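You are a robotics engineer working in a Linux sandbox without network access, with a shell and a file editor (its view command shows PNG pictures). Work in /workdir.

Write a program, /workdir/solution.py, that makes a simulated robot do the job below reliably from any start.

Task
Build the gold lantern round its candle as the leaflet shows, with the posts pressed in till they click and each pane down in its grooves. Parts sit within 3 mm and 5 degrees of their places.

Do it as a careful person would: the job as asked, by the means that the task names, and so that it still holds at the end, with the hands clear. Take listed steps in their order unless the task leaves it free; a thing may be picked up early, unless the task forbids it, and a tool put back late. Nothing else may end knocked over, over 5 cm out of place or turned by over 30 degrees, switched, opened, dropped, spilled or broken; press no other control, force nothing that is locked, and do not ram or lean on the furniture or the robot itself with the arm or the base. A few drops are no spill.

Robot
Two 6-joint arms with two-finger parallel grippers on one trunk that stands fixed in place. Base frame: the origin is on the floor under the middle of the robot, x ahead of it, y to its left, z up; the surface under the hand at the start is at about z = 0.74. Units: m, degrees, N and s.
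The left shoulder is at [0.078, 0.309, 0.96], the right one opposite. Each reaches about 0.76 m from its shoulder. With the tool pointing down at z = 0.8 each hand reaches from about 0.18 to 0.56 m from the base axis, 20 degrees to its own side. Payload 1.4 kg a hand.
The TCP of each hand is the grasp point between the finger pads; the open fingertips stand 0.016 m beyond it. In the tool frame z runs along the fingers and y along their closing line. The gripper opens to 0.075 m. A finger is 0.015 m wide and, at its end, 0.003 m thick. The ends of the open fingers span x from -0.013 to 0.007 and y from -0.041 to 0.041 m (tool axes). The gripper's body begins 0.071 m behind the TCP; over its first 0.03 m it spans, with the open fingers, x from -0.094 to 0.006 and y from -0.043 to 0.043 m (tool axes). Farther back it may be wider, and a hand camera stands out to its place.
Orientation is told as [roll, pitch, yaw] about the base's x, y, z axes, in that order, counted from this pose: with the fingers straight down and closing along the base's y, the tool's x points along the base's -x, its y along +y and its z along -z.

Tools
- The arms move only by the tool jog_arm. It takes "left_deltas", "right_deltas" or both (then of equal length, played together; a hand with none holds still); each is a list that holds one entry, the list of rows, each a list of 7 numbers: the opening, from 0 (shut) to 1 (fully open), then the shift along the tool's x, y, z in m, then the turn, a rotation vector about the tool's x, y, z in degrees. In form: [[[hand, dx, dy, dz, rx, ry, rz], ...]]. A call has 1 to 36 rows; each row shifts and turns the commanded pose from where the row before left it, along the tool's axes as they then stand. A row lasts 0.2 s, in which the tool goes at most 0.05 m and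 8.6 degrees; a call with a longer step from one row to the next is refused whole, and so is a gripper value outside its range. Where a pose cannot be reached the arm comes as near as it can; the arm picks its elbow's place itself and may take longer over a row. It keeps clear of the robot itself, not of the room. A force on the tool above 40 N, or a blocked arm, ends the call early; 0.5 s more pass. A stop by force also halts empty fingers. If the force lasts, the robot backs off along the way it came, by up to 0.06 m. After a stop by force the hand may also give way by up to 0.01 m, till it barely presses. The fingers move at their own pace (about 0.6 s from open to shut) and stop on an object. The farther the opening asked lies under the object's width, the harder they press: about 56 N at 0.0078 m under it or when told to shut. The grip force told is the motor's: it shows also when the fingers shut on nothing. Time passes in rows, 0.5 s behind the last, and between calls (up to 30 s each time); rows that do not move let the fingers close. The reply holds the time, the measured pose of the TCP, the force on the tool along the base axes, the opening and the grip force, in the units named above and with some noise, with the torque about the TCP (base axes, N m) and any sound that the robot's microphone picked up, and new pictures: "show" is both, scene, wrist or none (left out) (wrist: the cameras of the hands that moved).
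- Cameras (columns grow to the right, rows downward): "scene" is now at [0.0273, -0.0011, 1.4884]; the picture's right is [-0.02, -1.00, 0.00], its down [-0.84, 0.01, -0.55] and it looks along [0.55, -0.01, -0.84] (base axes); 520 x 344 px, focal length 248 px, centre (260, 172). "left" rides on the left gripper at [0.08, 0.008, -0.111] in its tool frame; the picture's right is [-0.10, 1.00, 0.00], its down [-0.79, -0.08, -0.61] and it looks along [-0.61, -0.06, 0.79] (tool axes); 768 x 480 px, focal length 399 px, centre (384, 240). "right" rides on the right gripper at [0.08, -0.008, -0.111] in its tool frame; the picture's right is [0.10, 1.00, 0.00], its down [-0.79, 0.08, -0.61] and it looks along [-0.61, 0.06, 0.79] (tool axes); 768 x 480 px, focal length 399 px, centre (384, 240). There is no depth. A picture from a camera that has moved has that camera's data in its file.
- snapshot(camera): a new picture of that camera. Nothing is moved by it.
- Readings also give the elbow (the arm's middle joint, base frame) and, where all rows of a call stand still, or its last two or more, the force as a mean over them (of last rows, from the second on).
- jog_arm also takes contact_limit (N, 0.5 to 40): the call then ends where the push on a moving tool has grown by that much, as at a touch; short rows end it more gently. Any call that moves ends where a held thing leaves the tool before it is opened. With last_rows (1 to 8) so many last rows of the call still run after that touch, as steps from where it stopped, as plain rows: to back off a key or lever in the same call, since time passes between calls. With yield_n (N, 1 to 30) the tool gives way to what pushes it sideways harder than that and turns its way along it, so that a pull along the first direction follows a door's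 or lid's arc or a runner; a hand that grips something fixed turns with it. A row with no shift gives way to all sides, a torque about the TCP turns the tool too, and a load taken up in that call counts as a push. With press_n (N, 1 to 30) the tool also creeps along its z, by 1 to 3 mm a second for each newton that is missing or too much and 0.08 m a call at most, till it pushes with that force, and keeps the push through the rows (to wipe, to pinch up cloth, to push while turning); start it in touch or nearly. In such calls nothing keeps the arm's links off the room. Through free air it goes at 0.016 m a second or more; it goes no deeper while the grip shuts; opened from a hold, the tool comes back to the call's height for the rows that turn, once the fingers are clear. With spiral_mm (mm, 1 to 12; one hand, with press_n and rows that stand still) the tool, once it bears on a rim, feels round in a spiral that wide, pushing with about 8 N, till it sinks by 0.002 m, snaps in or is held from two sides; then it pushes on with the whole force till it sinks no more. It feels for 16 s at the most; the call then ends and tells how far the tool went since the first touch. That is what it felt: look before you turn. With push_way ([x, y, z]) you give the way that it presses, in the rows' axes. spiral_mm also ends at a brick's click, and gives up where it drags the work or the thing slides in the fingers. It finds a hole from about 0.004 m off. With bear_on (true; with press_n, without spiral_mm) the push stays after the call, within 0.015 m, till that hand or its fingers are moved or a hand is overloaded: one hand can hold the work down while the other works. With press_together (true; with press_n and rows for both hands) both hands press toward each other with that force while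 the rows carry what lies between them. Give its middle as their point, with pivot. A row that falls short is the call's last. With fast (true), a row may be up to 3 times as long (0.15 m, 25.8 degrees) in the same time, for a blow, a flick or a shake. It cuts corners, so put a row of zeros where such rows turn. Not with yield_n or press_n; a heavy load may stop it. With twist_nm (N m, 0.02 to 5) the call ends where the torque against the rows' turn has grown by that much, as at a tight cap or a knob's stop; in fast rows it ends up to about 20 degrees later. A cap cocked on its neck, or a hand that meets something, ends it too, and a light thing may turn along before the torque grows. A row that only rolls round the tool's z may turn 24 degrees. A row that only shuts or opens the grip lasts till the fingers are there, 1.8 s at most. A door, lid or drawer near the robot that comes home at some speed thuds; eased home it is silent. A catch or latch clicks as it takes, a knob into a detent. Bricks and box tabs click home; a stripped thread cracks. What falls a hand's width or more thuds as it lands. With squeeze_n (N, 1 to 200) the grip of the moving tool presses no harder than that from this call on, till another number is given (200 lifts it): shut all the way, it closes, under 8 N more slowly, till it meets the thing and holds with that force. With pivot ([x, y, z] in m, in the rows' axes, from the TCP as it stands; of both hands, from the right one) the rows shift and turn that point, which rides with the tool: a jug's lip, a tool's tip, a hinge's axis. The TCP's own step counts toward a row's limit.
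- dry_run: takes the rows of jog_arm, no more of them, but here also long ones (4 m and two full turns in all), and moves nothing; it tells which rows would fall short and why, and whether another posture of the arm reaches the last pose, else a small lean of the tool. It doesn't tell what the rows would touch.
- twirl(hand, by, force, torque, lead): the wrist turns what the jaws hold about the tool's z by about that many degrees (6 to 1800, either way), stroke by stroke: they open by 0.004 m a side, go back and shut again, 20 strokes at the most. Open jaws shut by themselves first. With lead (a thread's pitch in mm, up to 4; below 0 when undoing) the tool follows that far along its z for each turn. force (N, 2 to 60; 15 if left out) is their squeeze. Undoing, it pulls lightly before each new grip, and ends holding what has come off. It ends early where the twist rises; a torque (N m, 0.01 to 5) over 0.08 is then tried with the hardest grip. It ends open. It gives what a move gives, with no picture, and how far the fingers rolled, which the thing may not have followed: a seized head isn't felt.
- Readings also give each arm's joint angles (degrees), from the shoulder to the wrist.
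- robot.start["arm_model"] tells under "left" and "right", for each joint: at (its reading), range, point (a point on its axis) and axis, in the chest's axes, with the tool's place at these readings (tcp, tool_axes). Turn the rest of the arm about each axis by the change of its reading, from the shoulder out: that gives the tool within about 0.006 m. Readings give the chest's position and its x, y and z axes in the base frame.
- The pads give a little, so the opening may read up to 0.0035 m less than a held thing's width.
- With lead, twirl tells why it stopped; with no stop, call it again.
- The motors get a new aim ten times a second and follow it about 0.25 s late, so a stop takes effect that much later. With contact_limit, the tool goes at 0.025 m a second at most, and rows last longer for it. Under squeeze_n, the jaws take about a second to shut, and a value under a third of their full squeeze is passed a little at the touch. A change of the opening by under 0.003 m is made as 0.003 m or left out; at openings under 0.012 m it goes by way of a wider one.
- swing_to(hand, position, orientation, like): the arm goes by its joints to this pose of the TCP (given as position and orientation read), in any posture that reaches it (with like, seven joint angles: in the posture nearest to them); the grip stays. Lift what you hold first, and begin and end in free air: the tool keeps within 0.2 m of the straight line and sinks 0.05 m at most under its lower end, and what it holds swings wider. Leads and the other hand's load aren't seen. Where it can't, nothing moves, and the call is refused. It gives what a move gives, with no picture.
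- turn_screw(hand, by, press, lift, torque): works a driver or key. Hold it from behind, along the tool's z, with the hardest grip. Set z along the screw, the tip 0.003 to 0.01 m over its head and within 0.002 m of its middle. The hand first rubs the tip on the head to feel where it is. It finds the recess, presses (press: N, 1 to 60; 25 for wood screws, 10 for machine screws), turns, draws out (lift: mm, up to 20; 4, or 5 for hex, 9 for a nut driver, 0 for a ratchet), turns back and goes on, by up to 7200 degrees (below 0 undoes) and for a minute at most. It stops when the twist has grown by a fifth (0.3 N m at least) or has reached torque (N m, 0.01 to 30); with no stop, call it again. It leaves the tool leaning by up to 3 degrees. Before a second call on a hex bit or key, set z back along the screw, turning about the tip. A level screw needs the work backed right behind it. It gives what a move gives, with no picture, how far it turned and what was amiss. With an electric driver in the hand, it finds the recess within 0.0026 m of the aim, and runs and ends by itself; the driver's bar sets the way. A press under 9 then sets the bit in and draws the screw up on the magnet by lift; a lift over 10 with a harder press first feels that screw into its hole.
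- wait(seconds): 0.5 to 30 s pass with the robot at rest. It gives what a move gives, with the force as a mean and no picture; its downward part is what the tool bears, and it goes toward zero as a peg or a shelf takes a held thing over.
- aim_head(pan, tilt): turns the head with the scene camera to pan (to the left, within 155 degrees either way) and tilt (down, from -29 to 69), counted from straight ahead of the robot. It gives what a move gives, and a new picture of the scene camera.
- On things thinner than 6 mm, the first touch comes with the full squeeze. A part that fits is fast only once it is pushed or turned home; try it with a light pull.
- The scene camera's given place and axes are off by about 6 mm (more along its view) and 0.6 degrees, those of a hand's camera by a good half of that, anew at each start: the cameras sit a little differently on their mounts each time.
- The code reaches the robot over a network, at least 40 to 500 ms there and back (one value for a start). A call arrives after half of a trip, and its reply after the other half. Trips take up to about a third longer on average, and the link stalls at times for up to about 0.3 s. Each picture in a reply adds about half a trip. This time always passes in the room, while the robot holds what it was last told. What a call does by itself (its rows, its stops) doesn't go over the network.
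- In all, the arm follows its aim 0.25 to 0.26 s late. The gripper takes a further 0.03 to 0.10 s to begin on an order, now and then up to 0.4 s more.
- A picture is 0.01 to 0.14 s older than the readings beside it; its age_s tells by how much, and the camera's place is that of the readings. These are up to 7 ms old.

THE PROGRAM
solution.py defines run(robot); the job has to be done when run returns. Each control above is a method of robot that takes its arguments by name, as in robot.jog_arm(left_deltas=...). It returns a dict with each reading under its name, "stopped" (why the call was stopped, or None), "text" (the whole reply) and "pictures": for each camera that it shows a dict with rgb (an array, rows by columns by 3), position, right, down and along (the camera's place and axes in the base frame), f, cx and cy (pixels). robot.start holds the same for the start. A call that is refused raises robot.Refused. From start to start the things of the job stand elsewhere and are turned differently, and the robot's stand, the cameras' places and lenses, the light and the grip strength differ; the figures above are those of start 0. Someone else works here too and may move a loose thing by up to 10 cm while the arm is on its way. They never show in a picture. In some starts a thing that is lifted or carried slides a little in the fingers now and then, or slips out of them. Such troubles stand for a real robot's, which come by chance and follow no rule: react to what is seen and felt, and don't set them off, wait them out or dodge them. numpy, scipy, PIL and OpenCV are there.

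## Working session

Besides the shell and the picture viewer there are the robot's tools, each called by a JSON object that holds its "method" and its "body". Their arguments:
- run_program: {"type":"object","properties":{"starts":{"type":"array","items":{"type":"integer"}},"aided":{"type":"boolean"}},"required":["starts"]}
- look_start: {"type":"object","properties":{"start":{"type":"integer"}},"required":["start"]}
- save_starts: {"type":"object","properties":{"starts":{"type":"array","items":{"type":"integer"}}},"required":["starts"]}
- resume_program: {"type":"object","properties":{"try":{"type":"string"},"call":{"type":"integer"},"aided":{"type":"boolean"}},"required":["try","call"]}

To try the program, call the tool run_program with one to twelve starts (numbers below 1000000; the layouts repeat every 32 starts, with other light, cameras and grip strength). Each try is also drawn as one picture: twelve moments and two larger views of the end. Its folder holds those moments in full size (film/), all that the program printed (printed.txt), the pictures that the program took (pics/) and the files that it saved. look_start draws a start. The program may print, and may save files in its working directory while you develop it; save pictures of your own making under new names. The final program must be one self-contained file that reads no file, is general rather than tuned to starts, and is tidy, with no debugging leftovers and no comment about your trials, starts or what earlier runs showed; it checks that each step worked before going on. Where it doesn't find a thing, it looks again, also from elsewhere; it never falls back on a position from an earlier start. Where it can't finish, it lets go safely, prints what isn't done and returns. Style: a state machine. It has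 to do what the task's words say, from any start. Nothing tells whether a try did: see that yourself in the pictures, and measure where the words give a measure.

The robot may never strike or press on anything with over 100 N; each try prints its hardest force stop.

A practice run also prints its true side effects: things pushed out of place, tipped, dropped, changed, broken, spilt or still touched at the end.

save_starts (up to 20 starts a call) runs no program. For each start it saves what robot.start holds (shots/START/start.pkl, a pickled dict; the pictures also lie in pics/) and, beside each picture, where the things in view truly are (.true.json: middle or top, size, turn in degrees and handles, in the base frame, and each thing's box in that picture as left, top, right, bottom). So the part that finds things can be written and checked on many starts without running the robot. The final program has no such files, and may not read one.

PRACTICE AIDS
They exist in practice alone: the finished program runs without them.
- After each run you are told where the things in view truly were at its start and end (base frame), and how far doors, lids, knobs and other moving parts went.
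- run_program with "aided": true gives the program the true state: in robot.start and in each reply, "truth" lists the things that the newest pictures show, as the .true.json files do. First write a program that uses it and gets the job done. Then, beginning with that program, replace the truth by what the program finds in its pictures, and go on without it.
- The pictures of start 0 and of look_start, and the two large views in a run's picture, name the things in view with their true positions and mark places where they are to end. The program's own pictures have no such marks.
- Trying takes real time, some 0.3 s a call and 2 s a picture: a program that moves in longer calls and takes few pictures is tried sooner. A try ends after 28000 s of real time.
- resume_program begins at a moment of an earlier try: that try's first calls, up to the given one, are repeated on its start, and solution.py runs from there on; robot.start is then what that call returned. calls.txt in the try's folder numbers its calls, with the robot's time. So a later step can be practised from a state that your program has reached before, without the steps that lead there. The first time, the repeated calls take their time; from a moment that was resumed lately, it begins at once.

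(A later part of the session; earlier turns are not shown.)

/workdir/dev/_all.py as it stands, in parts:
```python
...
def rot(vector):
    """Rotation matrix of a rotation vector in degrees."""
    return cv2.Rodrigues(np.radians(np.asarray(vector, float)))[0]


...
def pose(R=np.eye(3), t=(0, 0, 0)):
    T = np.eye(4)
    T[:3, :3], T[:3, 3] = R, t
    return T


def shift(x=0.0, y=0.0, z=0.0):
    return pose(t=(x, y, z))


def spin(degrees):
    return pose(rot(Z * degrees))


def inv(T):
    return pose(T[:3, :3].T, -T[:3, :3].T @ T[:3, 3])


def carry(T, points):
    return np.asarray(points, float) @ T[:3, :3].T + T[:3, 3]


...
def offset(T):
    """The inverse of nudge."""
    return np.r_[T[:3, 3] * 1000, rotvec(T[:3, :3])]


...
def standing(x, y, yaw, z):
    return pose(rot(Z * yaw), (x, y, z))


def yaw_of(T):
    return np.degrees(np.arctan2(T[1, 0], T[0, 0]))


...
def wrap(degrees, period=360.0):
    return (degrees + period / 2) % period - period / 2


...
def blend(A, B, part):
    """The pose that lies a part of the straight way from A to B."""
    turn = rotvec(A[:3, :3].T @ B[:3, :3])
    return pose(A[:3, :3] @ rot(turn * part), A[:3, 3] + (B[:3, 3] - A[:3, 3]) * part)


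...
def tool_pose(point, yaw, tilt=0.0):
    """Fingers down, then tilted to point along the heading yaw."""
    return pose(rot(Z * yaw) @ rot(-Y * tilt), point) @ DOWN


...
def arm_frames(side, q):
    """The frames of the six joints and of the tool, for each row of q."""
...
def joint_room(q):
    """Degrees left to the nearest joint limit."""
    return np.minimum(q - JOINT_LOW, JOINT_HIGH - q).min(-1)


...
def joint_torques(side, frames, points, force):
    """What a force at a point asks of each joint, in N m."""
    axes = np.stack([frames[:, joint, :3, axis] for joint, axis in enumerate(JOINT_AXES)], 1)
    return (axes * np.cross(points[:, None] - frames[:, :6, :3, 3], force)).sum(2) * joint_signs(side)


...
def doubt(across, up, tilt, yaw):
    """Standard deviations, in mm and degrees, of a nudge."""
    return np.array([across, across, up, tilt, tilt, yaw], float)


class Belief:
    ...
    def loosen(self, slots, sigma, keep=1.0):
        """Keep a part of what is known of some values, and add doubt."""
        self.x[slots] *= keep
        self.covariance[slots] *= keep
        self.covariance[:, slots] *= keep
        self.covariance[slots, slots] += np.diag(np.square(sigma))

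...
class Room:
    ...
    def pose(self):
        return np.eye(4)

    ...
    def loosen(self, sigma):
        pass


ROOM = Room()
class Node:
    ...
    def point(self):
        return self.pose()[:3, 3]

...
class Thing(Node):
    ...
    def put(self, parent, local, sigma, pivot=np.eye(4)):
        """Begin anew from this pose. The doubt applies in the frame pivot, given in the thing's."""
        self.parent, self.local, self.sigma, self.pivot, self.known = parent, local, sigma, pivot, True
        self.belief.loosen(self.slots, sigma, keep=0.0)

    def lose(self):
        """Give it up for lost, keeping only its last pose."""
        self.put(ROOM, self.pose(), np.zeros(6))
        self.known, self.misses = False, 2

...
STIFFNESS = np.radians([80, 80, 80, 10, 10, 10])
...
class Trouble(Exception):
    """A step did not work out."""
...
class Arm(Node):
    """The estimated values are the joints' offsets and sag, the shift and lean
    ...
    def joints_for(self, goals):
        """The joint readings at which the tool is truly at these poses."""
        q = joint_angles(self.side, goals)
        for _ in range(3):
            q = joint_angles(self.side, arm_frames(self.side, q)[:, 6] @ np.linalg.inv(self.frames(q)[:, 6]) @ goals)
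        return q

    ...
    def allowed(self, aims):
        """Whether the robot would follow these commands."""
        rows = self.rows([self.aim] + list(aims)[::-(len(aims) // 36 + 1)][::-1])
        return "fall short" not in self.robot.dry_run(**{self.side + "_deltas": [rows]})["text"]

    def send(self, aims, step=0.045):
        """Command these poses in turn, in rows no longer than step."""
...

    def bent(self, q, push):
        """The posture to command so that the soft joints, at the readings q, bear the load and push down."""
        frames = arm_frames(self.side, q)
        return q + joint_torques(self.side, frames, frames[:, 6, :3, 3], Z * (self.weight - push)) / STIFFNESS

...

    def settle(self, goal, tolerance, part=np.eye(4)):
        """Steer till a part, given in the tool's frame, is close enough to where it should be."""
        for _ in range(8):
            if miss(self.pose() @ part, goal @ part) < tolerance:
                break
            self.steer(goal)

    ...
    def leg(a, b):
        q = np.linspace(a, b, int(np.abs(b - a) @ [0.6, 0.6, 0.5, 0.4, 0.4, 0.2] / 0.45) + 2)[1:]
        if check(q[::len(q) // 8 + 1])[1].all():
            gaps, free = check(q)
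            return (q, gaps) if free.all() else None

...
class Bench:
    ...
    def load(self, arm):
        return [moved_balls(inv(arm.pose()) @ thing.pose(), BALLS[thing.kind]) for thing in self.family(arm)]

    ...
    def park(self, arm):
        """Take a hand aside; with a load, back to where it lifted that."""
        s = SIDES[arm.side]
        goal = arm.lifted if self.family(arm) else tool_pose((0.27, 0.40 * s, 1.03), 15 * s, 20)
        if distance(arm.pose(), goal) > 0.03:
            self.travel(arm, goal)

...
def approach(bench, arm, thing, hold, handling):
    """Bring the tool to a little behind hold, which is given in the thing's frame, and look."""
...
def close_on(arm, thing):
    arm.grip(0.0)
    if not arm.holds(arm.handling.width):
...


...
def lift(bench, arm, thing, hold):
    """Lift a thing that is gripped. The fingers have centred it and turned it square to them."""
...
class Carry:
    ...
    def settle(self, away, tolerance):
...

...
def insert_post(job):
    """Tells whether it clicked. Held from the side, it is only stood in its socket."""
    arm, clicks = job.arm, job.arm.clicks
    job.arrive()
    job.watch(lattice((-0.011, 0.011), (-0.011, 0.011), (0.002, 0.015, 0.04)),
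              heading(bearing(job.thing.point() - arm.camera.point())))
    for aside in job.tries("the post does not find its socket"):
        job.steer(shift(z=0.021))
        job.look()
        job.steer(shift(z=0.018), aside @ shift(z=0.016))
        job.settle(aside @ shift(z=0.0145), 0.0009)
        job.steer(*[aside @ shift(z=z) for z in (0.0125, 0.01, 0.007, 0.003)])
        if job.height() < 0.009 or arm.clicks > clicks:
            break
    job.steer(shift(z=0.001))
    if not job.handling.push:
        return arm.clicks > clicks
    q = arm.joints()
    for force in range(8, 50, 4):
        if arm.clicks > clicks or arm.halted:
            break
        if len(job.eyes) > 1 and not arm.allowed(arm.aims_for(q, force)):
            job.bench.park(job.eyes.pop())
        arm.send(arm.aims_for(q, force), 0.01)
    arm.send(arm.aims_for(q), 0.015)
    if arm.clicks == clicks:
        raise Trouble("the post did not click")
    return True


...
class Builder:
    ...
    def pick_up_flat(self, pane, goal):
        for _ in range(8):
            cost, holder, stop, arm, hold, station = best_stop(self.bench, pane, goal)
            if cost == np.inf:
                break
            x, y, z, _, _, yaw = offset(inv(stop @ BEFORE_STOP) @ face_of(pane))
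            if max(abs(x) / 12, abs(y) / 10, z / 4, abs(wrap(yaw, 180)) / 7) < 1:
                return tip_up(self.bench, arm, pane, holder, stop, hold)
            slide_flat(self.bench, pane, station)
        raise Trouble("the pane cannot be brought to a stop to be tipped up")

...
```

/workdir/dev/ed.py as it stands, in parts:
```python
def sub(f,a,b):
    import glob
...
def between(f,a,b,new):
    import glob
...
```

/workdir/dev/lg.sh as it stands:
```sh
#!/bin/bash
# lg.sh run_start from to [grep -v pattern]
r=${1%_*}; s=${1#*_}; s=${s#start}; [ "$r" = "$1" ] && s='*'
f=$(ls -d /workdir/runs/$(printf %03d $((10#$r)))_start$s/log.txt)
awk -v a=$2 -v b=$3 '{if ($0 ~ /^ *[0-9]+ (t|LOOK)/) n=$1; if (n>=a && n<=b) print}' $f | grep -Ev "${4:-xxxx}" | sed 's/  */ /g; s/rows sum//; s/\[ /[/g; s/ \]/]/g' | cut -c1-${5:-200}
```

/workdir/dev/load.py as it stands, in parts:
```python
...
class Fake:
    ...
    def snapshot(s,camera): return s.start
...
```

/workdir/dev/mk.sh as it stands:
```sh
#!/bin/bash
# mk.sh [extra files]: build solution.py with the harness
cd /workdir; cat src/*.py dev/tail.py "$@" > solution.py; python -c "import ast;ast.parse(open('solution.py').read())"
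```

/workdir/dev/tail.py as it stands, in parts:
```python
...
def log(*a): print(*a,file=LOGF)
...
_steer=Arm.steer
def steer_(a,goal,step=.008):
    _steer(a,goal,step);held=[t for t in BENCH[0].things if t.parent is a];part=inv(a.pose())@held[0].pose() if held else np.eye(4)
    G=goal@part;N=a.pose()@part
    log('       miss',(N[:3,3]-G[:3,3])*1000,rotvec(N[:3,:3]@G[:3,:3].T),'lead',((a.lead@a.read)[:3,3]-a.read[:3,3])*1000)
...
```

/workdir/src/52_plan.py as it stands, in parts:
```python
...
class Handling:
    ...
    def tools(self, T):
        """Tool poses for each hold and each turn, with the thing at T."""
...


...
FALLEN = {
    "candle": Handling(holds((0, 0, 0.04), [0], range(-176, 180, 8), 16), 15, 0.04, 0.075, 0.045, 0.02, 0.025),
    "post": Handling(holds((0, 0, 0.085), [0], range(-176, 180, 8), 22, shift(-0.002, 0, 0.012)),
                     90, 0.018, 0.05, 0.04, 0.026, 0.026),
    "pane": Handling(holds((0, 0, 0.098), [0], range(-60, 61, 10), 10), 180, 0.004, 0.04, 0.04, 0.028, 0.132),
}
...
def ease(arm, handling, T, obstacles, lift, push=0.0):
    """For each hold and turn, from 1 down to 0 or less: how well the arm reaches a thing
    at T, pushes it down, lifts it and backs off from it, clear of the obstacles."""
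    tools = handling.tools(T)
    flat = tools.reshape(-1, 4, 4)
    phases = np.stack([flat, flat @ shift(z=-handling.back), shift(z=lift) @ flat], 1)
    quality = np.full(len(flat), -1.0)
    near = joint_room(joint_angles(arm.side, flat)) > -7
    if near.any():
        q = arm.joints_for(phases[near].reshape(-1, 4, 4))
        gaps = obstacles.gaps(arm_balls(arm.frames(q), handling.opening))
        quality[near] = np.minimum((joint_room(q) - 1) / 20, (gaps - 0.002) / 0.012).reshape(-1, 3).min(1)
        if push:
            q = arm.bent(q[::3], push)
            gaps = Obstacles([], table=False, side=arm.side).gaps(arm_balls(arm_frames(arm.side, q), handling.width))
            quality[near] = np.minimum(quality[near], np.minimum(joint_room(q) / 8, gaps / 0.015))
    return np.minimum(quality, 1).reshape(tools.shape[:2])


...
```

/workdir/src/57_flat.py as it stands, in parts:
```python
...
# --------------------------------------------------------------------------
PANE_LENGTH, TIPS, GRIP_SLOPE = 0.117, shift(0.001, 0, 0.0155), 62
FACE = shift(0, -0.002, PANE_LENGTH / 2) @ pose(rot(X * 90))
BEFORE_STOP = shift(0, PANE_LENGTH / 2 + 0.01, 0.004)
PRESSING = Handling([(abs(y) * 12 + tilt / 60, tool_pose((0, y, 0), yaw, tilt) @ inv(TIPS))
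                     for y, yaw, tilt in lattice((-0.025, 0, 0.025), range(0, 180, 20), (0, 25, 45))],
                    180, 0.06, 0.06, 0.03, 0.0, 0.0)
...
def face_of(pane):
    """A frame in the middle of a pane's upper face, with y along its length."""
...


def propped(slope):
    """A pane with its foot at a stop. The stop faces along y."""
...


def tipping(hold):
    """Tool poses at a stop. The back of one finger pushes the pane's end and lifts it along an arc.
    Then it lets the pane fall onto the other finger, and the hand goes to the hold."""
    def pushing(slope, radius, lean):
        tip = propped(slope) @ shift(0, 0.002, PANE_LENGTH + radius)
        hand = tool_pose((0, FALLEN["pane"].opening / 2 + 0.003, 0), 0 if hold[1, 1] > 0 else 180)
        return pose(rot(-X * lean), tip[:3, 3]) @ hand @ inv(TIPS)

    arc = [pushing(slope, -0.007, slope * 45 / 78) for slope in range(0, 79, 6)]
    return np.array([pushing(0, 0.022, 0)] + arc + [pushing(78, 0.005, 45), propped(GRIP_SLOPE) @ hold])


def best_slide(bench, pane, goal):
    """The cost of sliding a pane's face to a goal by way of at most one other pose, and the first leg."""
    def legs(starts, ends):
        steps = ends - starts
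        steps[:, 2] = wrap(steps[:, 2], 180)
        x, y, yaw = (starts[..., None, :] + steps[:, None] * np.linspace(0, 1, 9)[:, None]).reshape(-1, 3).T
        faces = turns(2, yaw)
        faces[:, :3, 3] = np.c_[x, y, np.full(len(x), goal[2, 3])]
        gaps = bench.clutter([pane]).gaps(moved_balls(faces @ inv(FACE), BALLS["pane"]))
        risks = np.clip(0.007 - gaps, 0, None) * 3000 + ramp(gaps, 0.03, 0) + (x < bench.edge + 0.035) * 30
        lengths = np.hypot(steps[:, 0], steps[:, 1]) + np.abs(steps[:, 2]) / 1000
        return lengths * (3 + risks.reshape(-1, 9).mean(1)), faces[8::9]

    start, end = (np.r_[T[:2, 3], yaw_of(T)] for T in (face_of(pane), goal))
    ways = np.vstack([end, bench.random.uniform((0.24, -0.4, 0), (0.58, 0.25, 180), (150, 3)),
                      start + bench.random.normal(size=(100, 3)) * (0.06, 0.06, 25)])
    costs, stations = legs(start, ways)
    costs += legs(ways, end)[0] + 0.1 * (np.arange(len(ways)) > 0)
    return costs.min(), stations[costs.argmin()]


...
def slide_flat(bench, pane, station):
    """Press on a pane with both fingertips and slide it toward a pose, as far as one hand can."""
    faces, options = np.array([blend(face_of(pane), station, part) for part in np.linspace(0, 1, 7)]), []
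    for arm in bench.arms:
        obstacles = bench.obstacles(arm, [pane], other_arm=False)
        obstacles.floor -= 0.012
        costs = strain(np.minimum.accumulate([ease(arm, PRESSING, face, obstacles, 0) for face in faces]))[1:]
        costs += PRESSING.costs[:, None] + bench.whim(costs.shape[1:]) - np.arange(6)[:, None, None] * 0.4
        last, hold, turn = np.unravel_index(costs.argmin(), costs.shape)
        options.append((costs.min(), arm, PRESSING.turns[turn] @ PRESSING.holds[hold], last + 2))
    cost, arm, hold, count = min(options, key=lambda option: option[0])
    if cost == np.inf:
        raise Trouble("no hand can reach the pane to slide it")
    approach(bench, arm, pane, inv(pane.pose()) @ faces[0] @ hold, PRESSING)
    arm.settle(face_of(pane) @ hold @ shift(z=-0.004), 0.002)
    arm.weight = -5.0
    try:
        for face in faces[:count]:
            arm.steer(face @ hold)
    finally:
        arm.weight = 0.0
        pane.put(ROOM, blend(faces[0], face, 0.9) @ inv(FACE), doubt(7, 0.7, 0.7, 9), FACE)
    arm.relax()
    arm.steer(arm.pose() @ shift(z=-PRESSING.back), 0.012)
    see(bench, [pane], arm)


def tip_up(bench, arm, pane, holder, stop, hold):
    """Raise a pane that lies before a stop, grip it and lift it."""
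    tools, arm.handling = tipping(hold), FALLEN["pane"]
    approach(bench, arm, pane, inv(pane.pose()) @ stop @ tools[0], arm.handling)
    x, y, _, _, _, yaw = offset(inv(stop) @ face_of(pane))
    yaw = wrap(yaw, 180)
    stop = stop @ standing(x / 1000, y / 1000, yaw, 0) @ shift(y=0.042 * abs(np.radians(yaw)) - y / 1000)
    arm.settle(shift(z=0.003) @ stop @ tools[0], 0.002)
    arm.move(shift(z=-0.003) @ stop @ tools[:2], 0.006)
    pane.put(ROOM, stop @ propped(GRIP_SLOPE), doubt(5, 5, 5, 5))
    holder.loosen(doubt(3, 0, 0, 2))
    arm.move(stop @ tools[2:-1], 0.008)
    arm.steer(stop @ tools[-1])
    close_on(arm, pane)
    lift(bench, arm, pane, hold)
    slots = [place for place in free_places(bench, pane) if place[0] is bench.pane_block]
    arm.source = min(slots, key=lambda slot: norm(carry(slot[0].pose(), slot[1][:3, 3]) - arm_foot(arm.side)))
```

```bash
cd /workdir/dev; cat ed.py; cat > e1.py <<'EOF'
from ed import *
between('40','    def bent(self, q, push):','    def settle(self','''    def bent(self, q, thrust):
        """The posture to command so that the soft joints, at the readings q, bear the load and exert a thrust."""
        frames = arm_frames(self.side, q)
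        return q + joint_torques(self.side, frames, frames[:, 6, :3, 3], Z * self.weight + thrust) / STIFFNESS

    def aims_for(self, q, thrust=0.0):
        return arm_frames(self.side, self.bent(q, thrust))[:, 6]

    def move(self, goals, step=0.012, thrust=0.0):
        """Go straight to a true pose, or through several. The command leads by what friction has lately asked for."""
        q = self.joints_for(goals)
        if joint_room(q).min() < -5:
            raise Trouble(f"the {self.side} arm cannot reach there")
        self.send(self.lead @ self.aims_for(q, thrust), step)
        if self.halted:
            raise Trouble(f"the {self.side} arm was halted: {self.halted}")

    def steer(self, goal, step=0.008, thrust=0.0):
        """Move, and learn from the miss for the next move."""
        self.move(goal, step, thrust)
        self.lead = blend(np.eye(4), goal @ inv(self.pose()), 0.5) @ self.lead

''')
sub('52','arm.bent(q[::3], push)','arm.bent(q[::3], -Z * push)')
sub('56','''    for force in range(8, 50, 4):
        if arm.clicks > clicks or arm.halted:
            break
        if len(job.eyes) > 1 and not arm.allowed(arm.aims_for(q, force)):
            job.bench.park(job.eyes.pop())
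        arm.send(arm.aims_for(q, force), 0.01)''','''    for aims in (arm.aims_for(q, -Z * force) for force in range(8, 50, 4)):
        if arm.clicks > clicks or arm.halted:
            break
        if len(job.eyes) > 1 and not arm.allowed(aims):
            job.bench.park(job.eyes.pop())
        arm.send(aims, 0.01)''')
sub('57','''    arm.weight = -5.0
    try:
        for face in faces[:count]:
            arm.steer(face @ hold)
    finally:
        arm.weight = 0.0
''','''    try:
        for part, face in zip(np.linspace(0, 1, count), faces):
            arm.steer(face @ spin(overturn * part) @ hold, thrust=-5 * Z)
    finally:
''')
sub('57','''    approach(bench, arm, pane, inv(pane.pose()) @ faces[0] @ hold, PRESSING)
''','''    overturn = np.clip(yaw_of(inv(faces[0]) @ faces[count - 1]) / 2, -8, 8)
    approach(bench, arm, pane, inv(pane.pose()) @ faces[0] @ hold, PRESSING)
''')
between('57','def tipping(hold):','def best_slide','''def tipping(hold):
    """Tool poses at a stop. The back of one finger pushes the pane's end and lifts it along an arc.
    Then it lets the pane fall onto the other finger, and the hand goes to the hold."""
    def pushing(slope, gap):
        tip = propped(slope) @ shift(0, 0.001, PANE_LENGTH + gap)
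        hand = tool_pose((0, FALLEN["pane"].opening / 2 + 0.003, 0), 0 if hold[1, 1] > 0 else 180)
        return pose(rot(-X * slope * 0.58), tip[:3, 3]) @ hand @ inv(TIPS)

    arc = [pushing(slope, 0) for slope in ARC]
    return np.array([pushing(0, 0.022), *arc, pushing(ARC[-1], 0.006), propped(GRIP_SLOPE) @ hold])


''')
sub('57','PANE_LENGTH, TIPS, GRIP_SLOPE = 0.117, shift(0.001, 0, 0.0155), 62','PANE_LENGTH, TIPS, GRIP_SLOPE, ARC = 0.117, shift(0.001, 0, 0.0155), 62, range(0, 79, 6)')
between('57','    arm.settle(shift(z=0.003) @ stop @ tools[0]','    slots = [','''    thrusts = np.array([(stop @ propped(slope))[None, :3, 2] * -3.5 for slope in ARC])
    arm.settle(shift(z=0.002) @ stop @ tools[0], 0.002)
    arm.move(stop @ tools[:2], 0.006, np.array([[-1.5 * Z], thrusts[0] - 1.5 * Z]))
    pane.lose()
    holder.loosen(doubt(3, 0, 0, 2))
    arm.move(stop @ tools[1:-2], 0.008, thrusts)
    arm.move(stop @ tools[-2], 0.004)
    arm.steer(stop @ tools[-1])
    close_on(arm, pane)
    pane.put(ROOM, stop @ propped(GRIP_SLOPE), doubt(5, 5, 5, 5))
    lift(bench, arm, pane, hold)
''')
sub('57','    pane.lose()\n','    pane.put(ROOM, stop @ propped(0), np.zeros(6))\n    pane.lose()\n')
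sub('60','abs(wrap(yaw, 180)) / 7)','abs(wrap(yaw, 180)) / 9)')
EOF
python e1.py
sed -i 's/def steer_(a,goal,step=.008):/def steer_(a,goal,step=.008,thrust=0.):/; s/_steer(a,goal,step);held/_steer(a,goal,step,thrust);held/' tail.py
cat > x_tip.py <<'EOF'
RESUME='/workdir/runs/026_start7/state_759.pkl'
_move=Arm.move
def snap(a):
    a.robot.snapshot(camera=a.side);a.robot.snapshot(camera='scene');log('   SNAP',a.robot.n,'tip',carry(a.pose(),TIPS[:3,3])*1000)
def move_(a,goals,step=.012,thrust=0.):
    if sys._getframe(1).f_code.co_name!='tip_up': return _move(a,goals,step,thrust)
    if np.ndim(goals)==3 and len(goals)>5:
        for k in range(0,len(goals),3):
            _move(a,goals[k:k+3],step,thrust[k:k+3]);log('   goal tip',carry(goals[k:k+3][-1],TIPS[:3,3])*1000);snap(a)
    else:
        _move(a,goals,step,thrust);log('   goal tip',carry(np.reshape(goals,(-1,4,4))[-1],TIPS[:3,3])*1000);snap(a)
Arm.move=move_
TROUBLES_IN_A_ROW=4
EOF
./mk.sh dev/x_tip.py; python - <<'EOF'
import pickle
d=pickle.load(open('/workdir/runs/026_start7/state_759.pkl','rb'));print(d[0]['troubles'],d[2])
EOF
```

```text
def sub(f,a,b):
    import glob
    f=glob.glob('/workdir/src/%s*'%f)[0] if f[:2].isdigit() else f
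    s=open(f).read();assert s.count(a)==1,(f,a,s.count(a));open(f,'w').write(s.replace(a,b))
def between(f,a,b,new):
    import glob
    f=glob.glob('/workdir/src/%s*'%f)[0] if f[:2].isdigit() else f
    s=open(f).read();assert s.count(a)==1,(f,a,s.count(a));i=s.index(a);j=s.index(b,i+1) if b else len(s);open(f,'w').write(s[:i]+new+s[j:])
2 recover
```

{"method": "resume_program", "body": {"try": "026_start7", "call": 759, "aided": true}}

```text
start 7: the program ran to its end; ended at 1091 s after 197 calls; force stops 0; side effects: none; picture: runs/030_start7/film.png
truly, at the start (base frame, m): lantern base middle [0.49, -0.167, 0.754], turned 59.0 degrees; lantern candle middle [0.442, 0.015, 0.78], turned -29.0 degrees; lantern roof middle [0.324, 0.282, 0.776], turned 71.0 degrees; trellis pane middle [0.341, -0.42, 0.804], turned -80.0 degrees; trellis pane middle [0.39, -0.411, 0.804], turned -80.0 degrees; trellis pane middle [0.44, -0.403, 0.804], turned -80.0 degrees; trellis pane middle [0.489, -0.395, 0.804], turned -80.0 degrees; lantern post middle [0.577, 0.244, 0.813], turned -101.0 degrees; lantern post middle [0.565, 0.185, 0.813], turned -101.0 degrees; lantern post middle [0.553, 0.127, 0.813], turned -101.0 degrees; lantern post middle [0.541, 0.068, 0.813], turned -101.0 degrees; slotted block middle [0.415, -0.407, 0.753], turned -80.0 degrees; post block middle [0.559, 0.156, 0.75], turned -101.0 degrees
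truly, at the end (base frame, m): lantern base middle [0.317, -0.09, 0.754], turned 93.0 degrees; lantern candle middle [0.316, -0.09, 0.8], turned -31.0 degrees; lantern roof middle [0.324, 0.282, 0.776], turned 71.0 degrees; trellis pane middle [0.365, -0.088, 0.818], turned 93.0 degrees; trellis pane middle [0.314, -0.042, 0.818], turned 3.0 degrees; trellis pane middle [0.319, -0.138, 0.818], turned 3.0 degrees; trellis pane middle [0.323, -0.218, 0.742], turned 3.0 degrees; lantern post middle [0.367, -0.135, 0.814], turned 3.0 degrees; lantern post middle [0.362, -0.039, 0.814], turned 93.0 degrees; lantern post middle [0.266, -0.044, 0.814], turned -177.0 degrees; lantern post middle [0.271, -0.14, 0.814], turned -177.0 degrees; slotted block middle [0.415, -0.407, 0.753], turned -80.0 degrees; large crystal ball middle [0.46, -0.675, 0.757], turned -90.0 degrees
125 set_pane Trouble: the pane cannot be brought to a stop to be tipped up
190 set_pane Trouble: the fingers missed the pane
Not done: pane (1), roof (1)
calls 197 pics 47 real s 175 cpu 22
```

```bash
cd /workdir; dev/lg.sh 030_7 0 200 '^ *[0-9]+ t[0-9]|miss|settle|LOOK' 220;  dev/lg.sh 030_7 158 192 'miss'
```

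```text
 0 t STATE recover
 2 t STATE survey
 12 t STATE set_pane
 STOP 0.86 base [299.27 -158.27] [0.06 -1.] right [-0.17 0. -0.98] station [256.74 -243.07] -145 off [51.16 -19.01 -0.78 0.09 -0.11 72.32] from [251.2 -210.77 743.26] -104 1.2s
 SHIFT pane3 [26.76 0.07 -9.4 0.05 -19.73 -0.2]
 STOP 0.78 base [299.86 -158.49] [0.06 -1.] right [-0.17 0. -0.98] station [301.98 -253.9] -121 off [61.79 3.61 -0.18 0.13 -0.16 55.24] from [242.66 -234.29 743.88] -121 1.1s
 SHIFT post0 [-0.17 -0.83 -3.07 -0.04 -0.08 -0.8]
 SHIFT pane3 [-6.92 -0.05 1.04 -0.22 -0.62 -0.02]
 STOP 0.57 base [324.66 -157.11] [0.06 -1.] right [-0.34 0. -0.94] station [312.34 -239.36] -157 off [29.25 18.75 -0.19 -0.16 -0.11 56.18] from [300.82 -245.99 743.81] -120 1.1s
 SHIFT pane3 [34.74 -0.45 1.2 -0.64 -24.88 0.4]
 STOP 0.49 base [299.85 -158.62] [0.06 -1.] right [-0.17 0. -0.98] station [308.7 -239.99] -156 off [4.64 13.58 -0.13 -0.73 0.3 48.14] from [300.25 -240.83 743.87] -128 1.1s
 SHIFT pane3 [25.19 0.3 0.36 0.06 -19.86 -0.1]
 STOP 0.53 base [324.93 -157.07] [0.06 -1.] right [-0.34 0. -0.94] station [311.05 -250.96] -132 off [28.29 12.55 -0.27 0.02 -0. 43.37] from [301.69 -239.71 743.72] -133 1.1s
 SHIFT pane3 [2.58 0.24 -1.64 -0.22 -0.43 -0.08]
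 STOP 0.41 base [324.96 -157.03] [0.06 -1.] right [-0.17 0. -0.98] station [329.16 -225.4] -176 off [23.19 23.54 -0.51 -0.16 -0.13 44.59] from [307.47 -250.32 743.48] -132 1.2s
 SHIFT pane3 [-0.12 0.29 5.25 0.14 -10.65 -0.36]
 STOP 0.28 base [324.78 -156.99] [0.06 -1.] right [-0.34 0. -0.94] station [328.98 -225.37] -176 off [-9.11 5.76 -0.23 0.14 -0.33 15.12] from [338.42 -230.56 743.74] -161 1.1s
 SHIFT pane3 [4.87 -0.39 3.95 -0.43 -12.57 0.51]
 STOP 0.35 base [324.53 -156.96] [0.06 -1.] right [-0.17 0. -0.98] station [328.71 -225.33] -177 off [-9.1 2.98 -0.01 -0.42 0.51 14.1] from [337.97 -227.75 743.96] -162 1.2s
 SHIFT pane3 [0.74 0.38 0.1 0.07 -8.17 -0.3]
 125 t TROUBLE Trouble('the pane cannot be brought to a stop to be tipped up')
 125 t STATE recover
 126 t STATE survey
 134 t STATE set_pane
 STOP 0.30 base [324.19 -157.01] [0.06 -1.] right [-0.17 0. -0.98] station [328.32 -225.39] -177 off [-8.77 -0.43 -0.34 0.05 -0.21 9.6] from [337.04 -224.43 743.64] -167 1.2s
 SHIFT pane3 [0.99 0.31 0.18 0.02 -8.11 -0.23]
 STOP 0.33 base [323.97 -157.02] [0.06 -1.] right [-0.34 0. -0.94] station [328.07 -225.4] -177 off [-8.38 -0.57 -0.34 0.03 -0.21 9.09] from [336.4 -224.33 743.64] -167 1.2s
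 SHIFT pane3 [-0.59 0.19 -0.82 -0.01 -5.63 -0.18]
 STOP 0.26 base [323.8 -157.06] [0.06 -1.] right [-0.34 0. -0.94] station [327.89 -225.44] -177 off [-7.33 -1.29 -0.25 -0.01 -0.16 6.55] from [335.13 -223.72 743.73] -170 1.2s
 goal tip [348.94 -303.09 740.98]
 SNAP 170 tip [348.3 -299.09 742.16]
 goal tip [348.52 -300.61 762.54]
 SNAP 173 tip [336.8 -296.37 759.3]
 goal tip [346.17 -287.11 792.73]
 SNAP 176 tip [338.43 -276.92 791.81]
 goal tip [341.97 -263.07 817.52]
 SNAP 179 tip [340.14 -257.55 814.2]
 goal tip [336.31 -230.75 834.21]
 SNAP 182 tip [337.04 -232.62 828.19]
 goal tip [331.98 -206.07 839.89]
 SNAP 185 tip [334.8 -211.33 832.17]
 goal tip [332.2 -207.3 845.76]
 SNAP 188 tip [330.94 -207.73 843.93]
 190 t STATE give_up
 158 t1051.4 r 2  [1.6 -0.3 0.6] at [325.7 -223.1 759.] F [0.6, -1.8, 9.7] op 0.0594 
 159 t1052.4 r 2  [1.7 -0.4 0.5] at [324.9 -222.3 759.3] F [1.3, -1.2, 8.1] op 0.0594 
 160 t1053.3 r 2  [-3.8 1.9 -13.8] at [323.2 -222.2 760.4] F [1.3, 0.9, 0.1] op 0.0597 
 161 t1054.5 r 3  [1.9 0.1 -31.1] at [320.1 -222.7 790.9] F [0.1, -0.1, -0.6] op 0.0597 
 SHIFT pane3 [-0.59 0.19 -0.82 -0.01 -5.63 -0.18]
 162 LOOK r base:64/0.91 paneB:55/0.96 post0:59/0.85 post3:12/1.00 pane2:98/0.68 pane3:235/0.92 0.1s
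 STOP 0.26 base [323.8 -157.06] [0.06 -1.] right [-0.34 0. -0.94] station [327.89 -225.44] -177 off [-7.33 -1.29 -0.25 -0.01 -0.16 6.55] from [335.13 -223.72 743.73] -170 1.2s
 164 t1057.6 r 5  [-9.7 -96.9 -4.8] at [327.4 -320.1 795.7] F [1.2, 0.5, 0.0] op 0.0397 
 165 LOOK r base:42/1.00 postB:13/1.00 paneB:88/0.95 post3:33/0.97 pane2:18/0.56 pane3:244/0.83 0.1s
 166 t1060.2 r 9  [-18.9 -5.9 37.6] at [345.6 -325.3 759.3] F [-1.1, 0.1, 1.0] op 0.0397 
 167 t1060.9 r 1  [-1.5 0.9 1.4] at [347. -323.9 756.9] F [-0.7, 0.8, 0.6] op 0.0397 
 settle 2 calls, left [0.98 0.14 -0.36 -0.19 -0.02 -0.01]
 168 t1063.5 r 10  [4.9 36.3 5.4] at [343.7 -298.1 755.8] F [-0.2, -4.1, 1.7] op 0.0394 
 goal tip [348.94 -303.09 740.98]
 SNAP 170 tip [348.3 -299.09 742.16]
 171 t1065.7 r 7  [0.9 3.1 -23.6] at [333. -296.9 773.3] F [0.0, -2.8, -0.6] op 0.0394 
 goal tip [348.52 -300.61 762.54]
 SNAP 173 tip [336.8 -296.37 759.3]
 174 t1068.3 r 9  [0.9 15.5 -26.5] at [335.1 -280.5 805.9] F [-1.8, 0.9, -0.6] op 0.0397 
 goal tip [346.17 -287.11 792.73]
 SNAP 176 tip [338.43 -276.92 791.81]
 177 t1070.9 r 9  [-0. 24.2 -13.5] at [337.3 -263.3 828.] F [-0.4, 1.4, 0.6] op 0.0397 
 goal tip [341.97 -263.07 817.52]
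 SNAP 179 tip [340.14 -257.55 814.2]
 180 t1073.5 r 9  [-0.2 27.1 3.1] at [334.7 -240.5 841.4] F [0.6, 0.2, 0.3] op 0.0397 
 goal tip [336.31 -230.75 834.21]
 SNAP 182 tip [337.04 -232.62 828.19]
 183 t1075.5 r 6  [0.1 16.8 11.5] at [332.9 -220.6 844.8] F [-0.1, 0.2, 0.3] op 0.0397 
 goal tip [331.98 -206.07 839.89]
 SNAP 185 tip [334.8 -211.33 832.17]
 186 t1077.4 r 6  [1.1 11.8 -8.9] at [329.3 -217.3 856.4] F [-0.1, -0.2, -0.2] op 0.0397 
 goal tip [332.2 -207.3 845.76]
 SNAP 188 tip [330.94 -207.73 843.93]
 189 t1081.2 r 15  [7.5 -11.2 21.4] at [324.9 -212.2 833.9] F [0.8, 0.2, -0.3] op 0.0397 
 190 t1082.4 r 2  [0. 0. 0.] at [324.4 -212.1 833.8] F [-0.5, -0.1, 0.0] op 0.0 
 190 t STATE give_up
 191 t1083.6 r 2  [0. 0. 0.] at [325.2 -212.1 833.9] F [-0.1, 0.6, -0.2] op 0.02 
 192 t1084.6 r 2  [-0.2 0.3 -10.] at [321.9 -216.5 841.2] F [0.7, -0.1, -1.1] op 0.02 
```

```bash
cd /workdir; ls runs/030_start7/pics | grep png | tail -16; python - <<'EOF'
import cv2,glob,numpy as np
f=sorted(glob.glob('runs/030_start7/pics/*right.png'),key=lambda s:int(s.split('/')[-1].split('_')[0]))[-7:]
g=sorted(glob.glob('runs/030_start7/pics/*scene.png'),key=lambda s:int(s.split('/')[-1].split('_')[0]))[-7:]
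print(f,g)
ims=[cv2.resize(cv2.imread(x),(512,320)) for x in f]+[np.zeros((320,512,3),np.uint8)]*2
cv2.imwrite('view/a.png',np.vstack([np.hstack(ims[i:i+3]) for i in (0,3,6)]))
EOF
```

```text
951_right.png
954_right.png
965_right.png
968_right.png
979_right.png
982_right.png
986_right.png
987_scene.png
989_right.png
990_scene.png
992_right.png
993_scene.png
995_right.png
996_scene.png
998_right.png
999_scene.png
['runs/030_start7/pics/986_right.png', 'runs/030_start7/pics/989_right.png', 'runs/030_start7/pics/992_right.png', 'runs/030_start7/pics/995_right.png', 'runs/030_start7/pics/998_right.png', 'runs/030_start7/pics/1001_right.png', 'runs/030_start7/pics/1004_right.png'] ['runs/030_start7/pics/987_scene.png', 'runs/030_start7/pics/990_scene.png', 'runs/030_start7/pics/993_scene.png', 'runs/030_start7/pics/996_scene.png', 'runs/030_start7/pics/999_scene.png', 'runs/030_start7/pics/1002_scene.png', 'runs/030_start7/pics/1005_scene.png']
```

View /workdir/view/a.png

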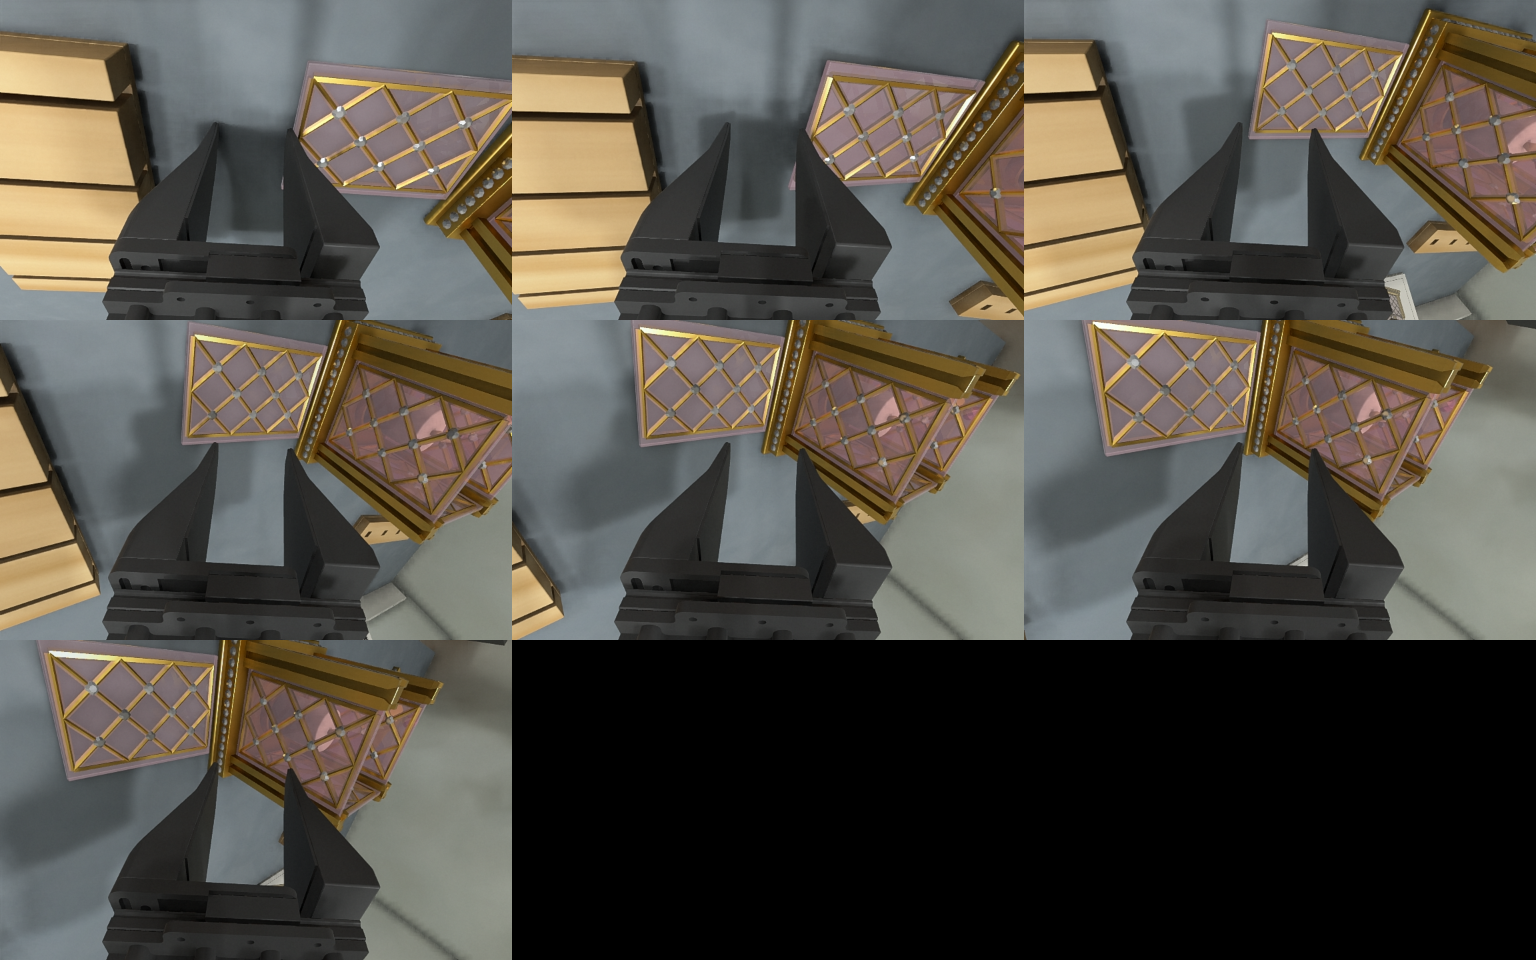

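```bash
cd /workdir/dev; cat > e1.py <<'EOF'
from ed import *
between('57','def tip_up(','    pane.put(ROOM, stop @ propped(0)','''def tip_up(bench, arm, pane, holder, stop, hold):
    """Push a pane square against a stop, raise it, grip it and lift it."""
    tools, arm.handling = tipping(hold), FALLEN["pane"]
    x, y, _, _, _, yaw = offset(inv(stop) @ face_of(pane))
    foot = standing(x / 1000, y / 1000, wrap(yaw, 180), 0) @ shift(y=-PANE_LENGTH / 2 - 0.003)
    start, stop = stop @ foot @ tools[0], stop @ shift(foot[0, 3])
    thrusts = np.array([(stop @ propped(slope))[None, :3, 2] * -5.5 for slope in ARC])
    approach(bench, arm, pane, inv(pane.pose()) @ start, arm.handling)
    arm.settle(shift(z=0.002) @ start, 0.002)
    arm.move(np.array([start, stop @ tools[1]]), 0.006, thrusts[0] * [[[0]], [[1]]] - 1.5 * Z)
''')
sub('57','pushing(ARC[-1], 0.006)','pushing(ARC[-1], 0.009)')
sub('57','pose(rot(-X * slope * 0.58)','pose(rot(X * (2 - slope * 0.6))')
sub('57','''        lengths = np.hypot(steps[:, 0], steps[:, 1]) + np.abs(steps[:, 2]) / 1000
        return lengths * (3 + risks.reshape(-1, 9).mean(1)), faces[8::9]''','''        lengths = np.hypot(steps[:, 0], steps[:, 1])
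        too_sharp = np.maximum(np.abs(steps[:, 2]) * 0.0016 - 0.005 - lengths, 0)
        return (lengths + 5 * too_sharp) * (3 + risks.reshape(-1, 9).mean(1)), faces[8::9]''')
sub('57','''and the first leg."""''','''and the first leg.
    A pane turns with the fingers only while it slides."""''')
sub('57','start + bench.random.normal(size=(100, 3)) * (0.06, 0.06, 25)','start + bench.random.normal(size=(250, 3)) * (0.05, 0.05, 25)')
sub('57','faces[count - 1]) / 2, -8, 8)','faces[count - 1]) / 3, -8, 8)')
sub('60','''            x, y, z, _, _, yaw = offset(inv(stop @ BEFORE_STOP) @ face_of(pane))
            if max(abs(x) / 12, abs(y) / 10, z / 4, abs(wrap(yaw, 180)) / 9) < 1:''','''            x, y, z, _, _, yaw = offset(inv(stop @ BEFORE_STOP) @ face_of(pane))
            if max(abs(x) / 14, abs(y) / 14, z / 4, abs(wrap(yaw, 180)) / 14) < 1:''')
EOF
python e1.py; ./mk.sh dev/x_tip.py
```

```text
(no output)
```

{"method": "resume_program", "body": {"try": "026_start7", "call": 759, "aided": true}}

```text
start 7: the program ran to its end; ended at 935 s after 52 calls; force stops 2, the hardest at 41 N; side effects: none; picture: runs/031_start7/film.png
truly, at the start (base frame, m): lantern base middle [0.49, -0.167, 0.754], turned 59.0 degrees; lantern candle middle [0.442, 0.015, 0.78], turned -29.0 degrees; lantern roof middle [0.324, 0.282, 0.776], turned 71.0 degrees; trellis pane middle [0.341, -0.42, 0.804], turned -80.0 degrees; trellis pane middle [0.39, -0.411, 0.804], turned -80.0 degrees; trellis pane middle [0.44, -0.403, 0.804], turned -80.0 degrees; trellis pane middle [0.489, -0.395, 0.804], turned -80.0 degrees; lantern post middle [0.577, 0.244, 0.813], turned -101.0 degrees; lantern post middle [0.565, 0.185, 0.813], turned -101.0 degrees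; lantern post middle [0.553, 0.127, 0.813], turned -101.0 degrees; lantern post middle [0.541, 0.068, 0.813], turned -101.0 degrees; slotted block middle [0.415, -0.407, 0.753], turned -80.0 degrees; post block middle [0.559, 0.156, 0.75], turned -101.0 degrees
truly, at the end (base frame, m): lantern base middle [0.317, -0.09, 0.754], turned 93.0 degrees; lantern candle middle [0.316, -0.09, 0.8], turned -31.0 degrees; lantern roof middle [0.324, 0.282, 0.776], turned 71.0 degrees; trellis pane middle [0.365, -0.088, 0.818], turned 93.0 degrees; trellis pane middle [0.314, -0.042, 0.818], turned 3.0 degrees; trellis pane middle [0.319, -0.138, 0.818], turned 3.0 degrees; trellis pane middle [0.243, -0.243, 0.742], turned 59.0 degrees; lantern post middle [0.367, -0.135, 0.814], turned 3.0 degrees; lantern post middle [0.362, -0.039, 0.814], turned 93.0 degrees; lantern post middle [0.266, -0.044, 0.814], turned -177.0 degrees; lantern post middle [0.271, -0.14, 0.814], turned -177.0 degrees; slotted block middle [0.415, -0.407, 0.753], turned -80.0 degrees; large crystal ball middle [0.46, -0.675, 0.757], turned -90.0 degrees
32 set_pane Trouble: the right arm was halted: stopped in row 2 (right hand): the force on the tool passed its limit at 40 N (the readings are from after the stop); the commanded pose is now the measured one
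50 set_pane Trouble: the right arm was halted: stopped in row 5 (right hand): the force on the tool passed its limit at 41 N (the readings are from after the stop); the commanded pose is now the measured one
Not done: pane (1), roof (1)
calls 52 pics 16 real s 53 cpu 9
```

```bash
cd /workdir; dev/lg.sh 031_7 12 52 'xxx' 170
```

```text
 12 LOOK r base:13/0.54 paneB:113/0.97 post3:44/0.98 pane2:8/0.75 0.1s
 12 t STATE set_pane
 STOP 0.66 base [324.23 -156.76] [0.06 -1.] right [-0.34 0. -0.94] station [240.41 -254.18] -125 off [76.16 -19.01 -0.78 0.09 -0.11 72.32] from [251.2 -210.77 743.26] -10
 14 t885.3 r 15  [152.3 88. 241.6] at [249. -211. 789.5] F [0.1, 0.8, 0.3] op 0.0597 
 15 LOOK r base:50/0.90 candle:4/1.00 post0:55/0.93 pane3:254/0.78 0.1s
 16 t886.9 r 4  [1.7 1.6 26.4] at [249.7 -208.7 763.] F [-0.4, 0.0, 0.1] op 0.0597 
 miss [0.89 -0.1 1.11] [0.2 -0.25 0.19] lead [-0.44 0.05 -0.55]
 settle 1 calls, left [-0.48 0.75 -1.11 -0.31 0.07 -0.19]
 17 t888.0 r 3  [-3.8 -5.9 8.6] at [248.1 -210.7 760.2] F [-2.0, -1.0, 8.7] op 0.0594 
 miss [-0.56 -1.49 2.39] [-0.44 0.2 -0.09] lead [-0.18 0.8 -1.73]
 18 t889.2 r 3  [-5.7 -4. 1.1] at [249.1 -213.5 760.] F [1.8, -0.3, 9.8] op 0.0594 
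 miss [2.09 3.35 2.02] [0.66 0.26 0.6] lead [-1.21 -0.89 -2.76]
 19 t890.6 r 4  [-8. -5.5 1.] at [249.7 -217.7 760.7] F [-0.1, 0.8, 10.0] op 0.0594 
 miss [4.25 6.91 2.53] [2.03 -0.92 -0.15] lead [-3.38 -4.43 -3.84]
 20 t892.0 r 4  [-10.2 -6.4 0.8] at [248.2 -226.9 760.4] F [1.4, 1.0, 7.3] op 0.0594 
 miss [4.52 5.4 2.18] [1.55 -0.76 -0.36] lead [-5.69 -7.22 -4.55]
 21 t893.4 r 4  [-9.8 -5.6 0.8] at [245.2 -236.6 760.3] F [2.3, 1.2, 7.1] op 0.0594 
 miss [3.34 3.34 2.01] [0.92 -0.64 -0.17] lead [-7.39 -8.94 -5.04]
 22 t894.7 r 4  [-9. -4.2 0.8] at [241.8 -246.1 759.9] F [3.0, 1.6, 9.5] op 0.0594 
 miss [1.76 1.51 1.52] [1.02 -0.42 -0.28] lead [-8.27 -9.79 -5.18]
 23 t896.1 r 4  [-8.4 -2.7 0.5] at [238.3 -255.1 759.8] F [2.3, 1.4, 8.5] op 0.0594 
 miss [0.14 0.11 1.33] [0.35 -0.25 -0.1] lead [-8.31 -9.87 -5.24]
 24 t897.3 r 3  [14.7 12.6 -10.] at [238.5 -253.3 760.7] F [-0.1, 0.1, -0.8] op 0.0597 
 25 t898.5 r 3  [1.9 -0.5 -30.8] at [236.6 -253.1 790.6] F [0.0, -0.1, -1.2] op 0.0597 
 miss [-1.44 0.79 -0.08] [0.14 0.34 0.1] lead [0.73 -0.39 0.04]
 SHIFT pane3 [-0.67 0.28 -3.39 0.07 -5.1 -0.2]
 26 LOOK r paneB:50/0.96 pane3:246/0.81 0.1s
 STOP 0.56 base [324.34 -156.95] [0.06 -1.] right [-0.17 0. -0.98] station [246.25 -251.84] -124 off [87.81 12.27 -0.37 0.18 -0.13 58.79] from [241.63 -242.94 743.7] -118
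 28 t903.4 r 8  [-3.6 21.6 2.7] at [259.3 -252.9 788.1] F [-0.6, -0.6, 0.5] op 0.0597 
 29 LOOK r base:39/1.00 paneB:17/1.00 post0:3/0.67 pane2:11/0.36 pane3:206/0.87 0.1s
 30 t905.0 r 4  [0.3 -0. 25.4] at [262.4 -251.8 763.7] F [-0.2, -0.1, 0.6] op 0.0597 
 miss [1.49 1.86 1.37] [0.06 -0.13 0.19] lead [-0.74 -0.93 -0.68]
 31 t905.8 r 1  [-0.7 -1.3 0.8] at [260.4 -253. 762.9] F [-0.8, 0.7, 0.9] op 0.0597 
 miss [-0.51 0.72 0.58] [0.11 0. 0.19] lead [-0.49 -1.28 -0.97]
 settle 2 calls, left [0.88 -0.04 -0.58 -0.05 0.09 -0.19]
 32 t906.8 r 2  [-2.5 -3.1 8.] at [258.8 -254. 760.6] F [-0.4, -0.2, -0.8] op 0.0597 stopped in row 2 (right hand): the force on the tool passed its limit at 40 N (the re
 32 t TROUBLE Trouble('the right arm was halted: stopped in row 2 (right hand): the force on the tool passed its limit at 40 N (the readings are from after the stop); the
 32 t STATE recover
 33 t907.5 l 1  [-0.9 -0.6 -0.1] at [270.5 407.7 1036.9] F [-0.8, -0.4, -0.9] op 0.0751 ['stops so far: 1, the hardest at 40 N'] 
 34 t908.7 r 3  [0.3 -0.2 -20.] at [258.7 -253.6 780.] F [0.0, -0.1, -0.4] op 0.0597 ['stops so far: 1, the hardest at 40 N'] 
 miss [-0.14 0.43 -0.53] [-0.03 0.05 0.01] lead [0.07 -0.21 0.27]
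 34 t STATE survey
 SHIFT pane3 [5.13 -0.03 2.99 -0.02 -3.2 -0.01]
 36 LOOK s base:72/0.74 roof:60/1.00 postB:71/0.82 paneB:31/0.71 candle:14/1.00 post0:24/0.67 post1:21/0.62 post2:21/0.86 post3:21/0.67 pane0:45/0.84 pane1:8/0.75 pane2:2
 38 t913.5 r 14  [-120.2 -66.7 -250.8] at [267.6 -397. 1028.5] F [0.5, -0.6, 0.9] op 0.0597 ['stops so far: 1, the hardest at 40 N'] 
 40 LOOK s base:71/0.72 roof:60/1.00 postB:70/0.86 paneB:89/0.89 candle:14/1.00 post0:24/0.62 post1:21/0.62 post2:21/0.86 post3:21/0.67 pane0:45/0.87 pane1:8/0.75 pane2:2
 41 LOOK l roof:38/1.00 postB:138/1.00 0.1s
 42 LOOK r base:12/0.50 paneB:114/0.97 post3:47/0.96 pane2:8/0.88 0.1s
 42 t STATE set_pane
 STOP 0.60 base [349.17 -155.36] [0.06 -1.] right [-0.34 0. -0.94] station [302.11 -254.92] -148 off [111.45 15.46 -0.36 0.12 -0.15 62.06] from [243.03 -245.93 743.71] -1
 44 t921.9 r 19  [24.3 138.3 256.9] at [234.4 -264.5 785.4] F [-0.4, -0.1, 0.7] op 0.0597 ['stops so far: 1, the hardest at 40 N'] 
 SHIFT pane3 [-3.75 -1.08 -2.01 -0.31 2.78 -0.15]
 45 LOOK r base:88/0.95 postB:28/0.93 post0:47/0.55 post1:20/0.70 post3:5/0.60 pane2:18/0.61 pane3:235/0.92 0.1s
 46 t923.7 r 5  [-2.2 2.2 27.3] at [235. -250.5 762.] F [0.3, -0.3, 0.8] op 0.0597 ['stops so far: 1, the hardest at 40 N'] 
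 miss [1.11 -0.13 0.87] [0.22 -0.32 0.15] lead [-0.56 0.07 -0.41]
 settle 1 calls, left [-0.38 -1.12 -0.79 0.2 -0.26 -0.26]
 47 t924.9 r 3  [7.2 4. 5.2] at [235. -250.7 760.9] F [-3.2, -1.6, 19.2] op 0.0594 ['stops so far: 1, the hardest at 40 N'] 
 miss [-0.69 -0.21 4.11] [-0.11 0.53 -1.62] lead [-0.21 0.07 -2.51]
 48 t926.3 r 4  [0.5 -8.9 1.9] at [236.3 -249.1 760.8] F [-8.2, -2.1, 28.5] op 0.0589 ['stops so far: 1, the hardest at 40 N'] 
 miss [-8.66 2.65 3.83] [0.52 1.87 0.77] lead [4.21 -1.27 -4.42]
 49 t927.9 r 5  [-0.6 -13. 1.9] at [237.6 -246.3 760.7] F [-9.6, -2.0, 33.5] op 0.0586 ['stops so far: 1, the hardest at 40 N'] 
 miss [-16.77 6.56 3.48] [2.16 3.71 0.51] lead [12.91 -4.8 -5.68]
 50 t929.3 r 6  [-2.4 -17.7 1.4] at [243.8 -239.6 764.9] F [0.7, -0.1, 3.3] op 0.0597 stopped in row 5 (right hand): the force on the tool passed its limit at 41 N (the r
 50 t TROUBLE Trouble('the right arm was halted: stopped in row 5 (right hand): the force on the tool passed its limit at 41 N (the readings are from after the stop); the
 50 t STATE give_up
 52 t934.8 r 24  [-35.1 -158. -286.4] at [265.8 -395. 1028.] F [0.1, 2.0, -0.7] op 0.0597 ['stops so far: 2, the hardest at 41 N'] 
```

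```bash
cd /workdir/dev; cat > e1.py <<'EOF'
from ed import *
sub('57','tool_pose((0, y, 0), yaw, tilt) @ inv(TIPS))','tool_pose((0, y, tilt / 12000), yaw, tilt) @ inv(TIPS))')
sub('57','''    try:
        for part, face in zip(np.linspace(0, 1, count), faces):
            arm.steer(face @ spin(overturn * part) @ hold, thrust=-5 * Z)
''','''    arm.move(face_of(pane) @ hold @ shift(z=0.001), 0.003)
    try:
        for part, face in zip(np.linspace(0, 1, count), faces):
            goal = face @ spin(overturn * part) @ hold
            arm.steer(shift(z=arm.point()[2] - goal[2, 3]) @ goal, thrust=-6 * Z)
''')
EOF
python e1.py; ./mk.sh dev/x_tip.py
```

```text
(no output)
```

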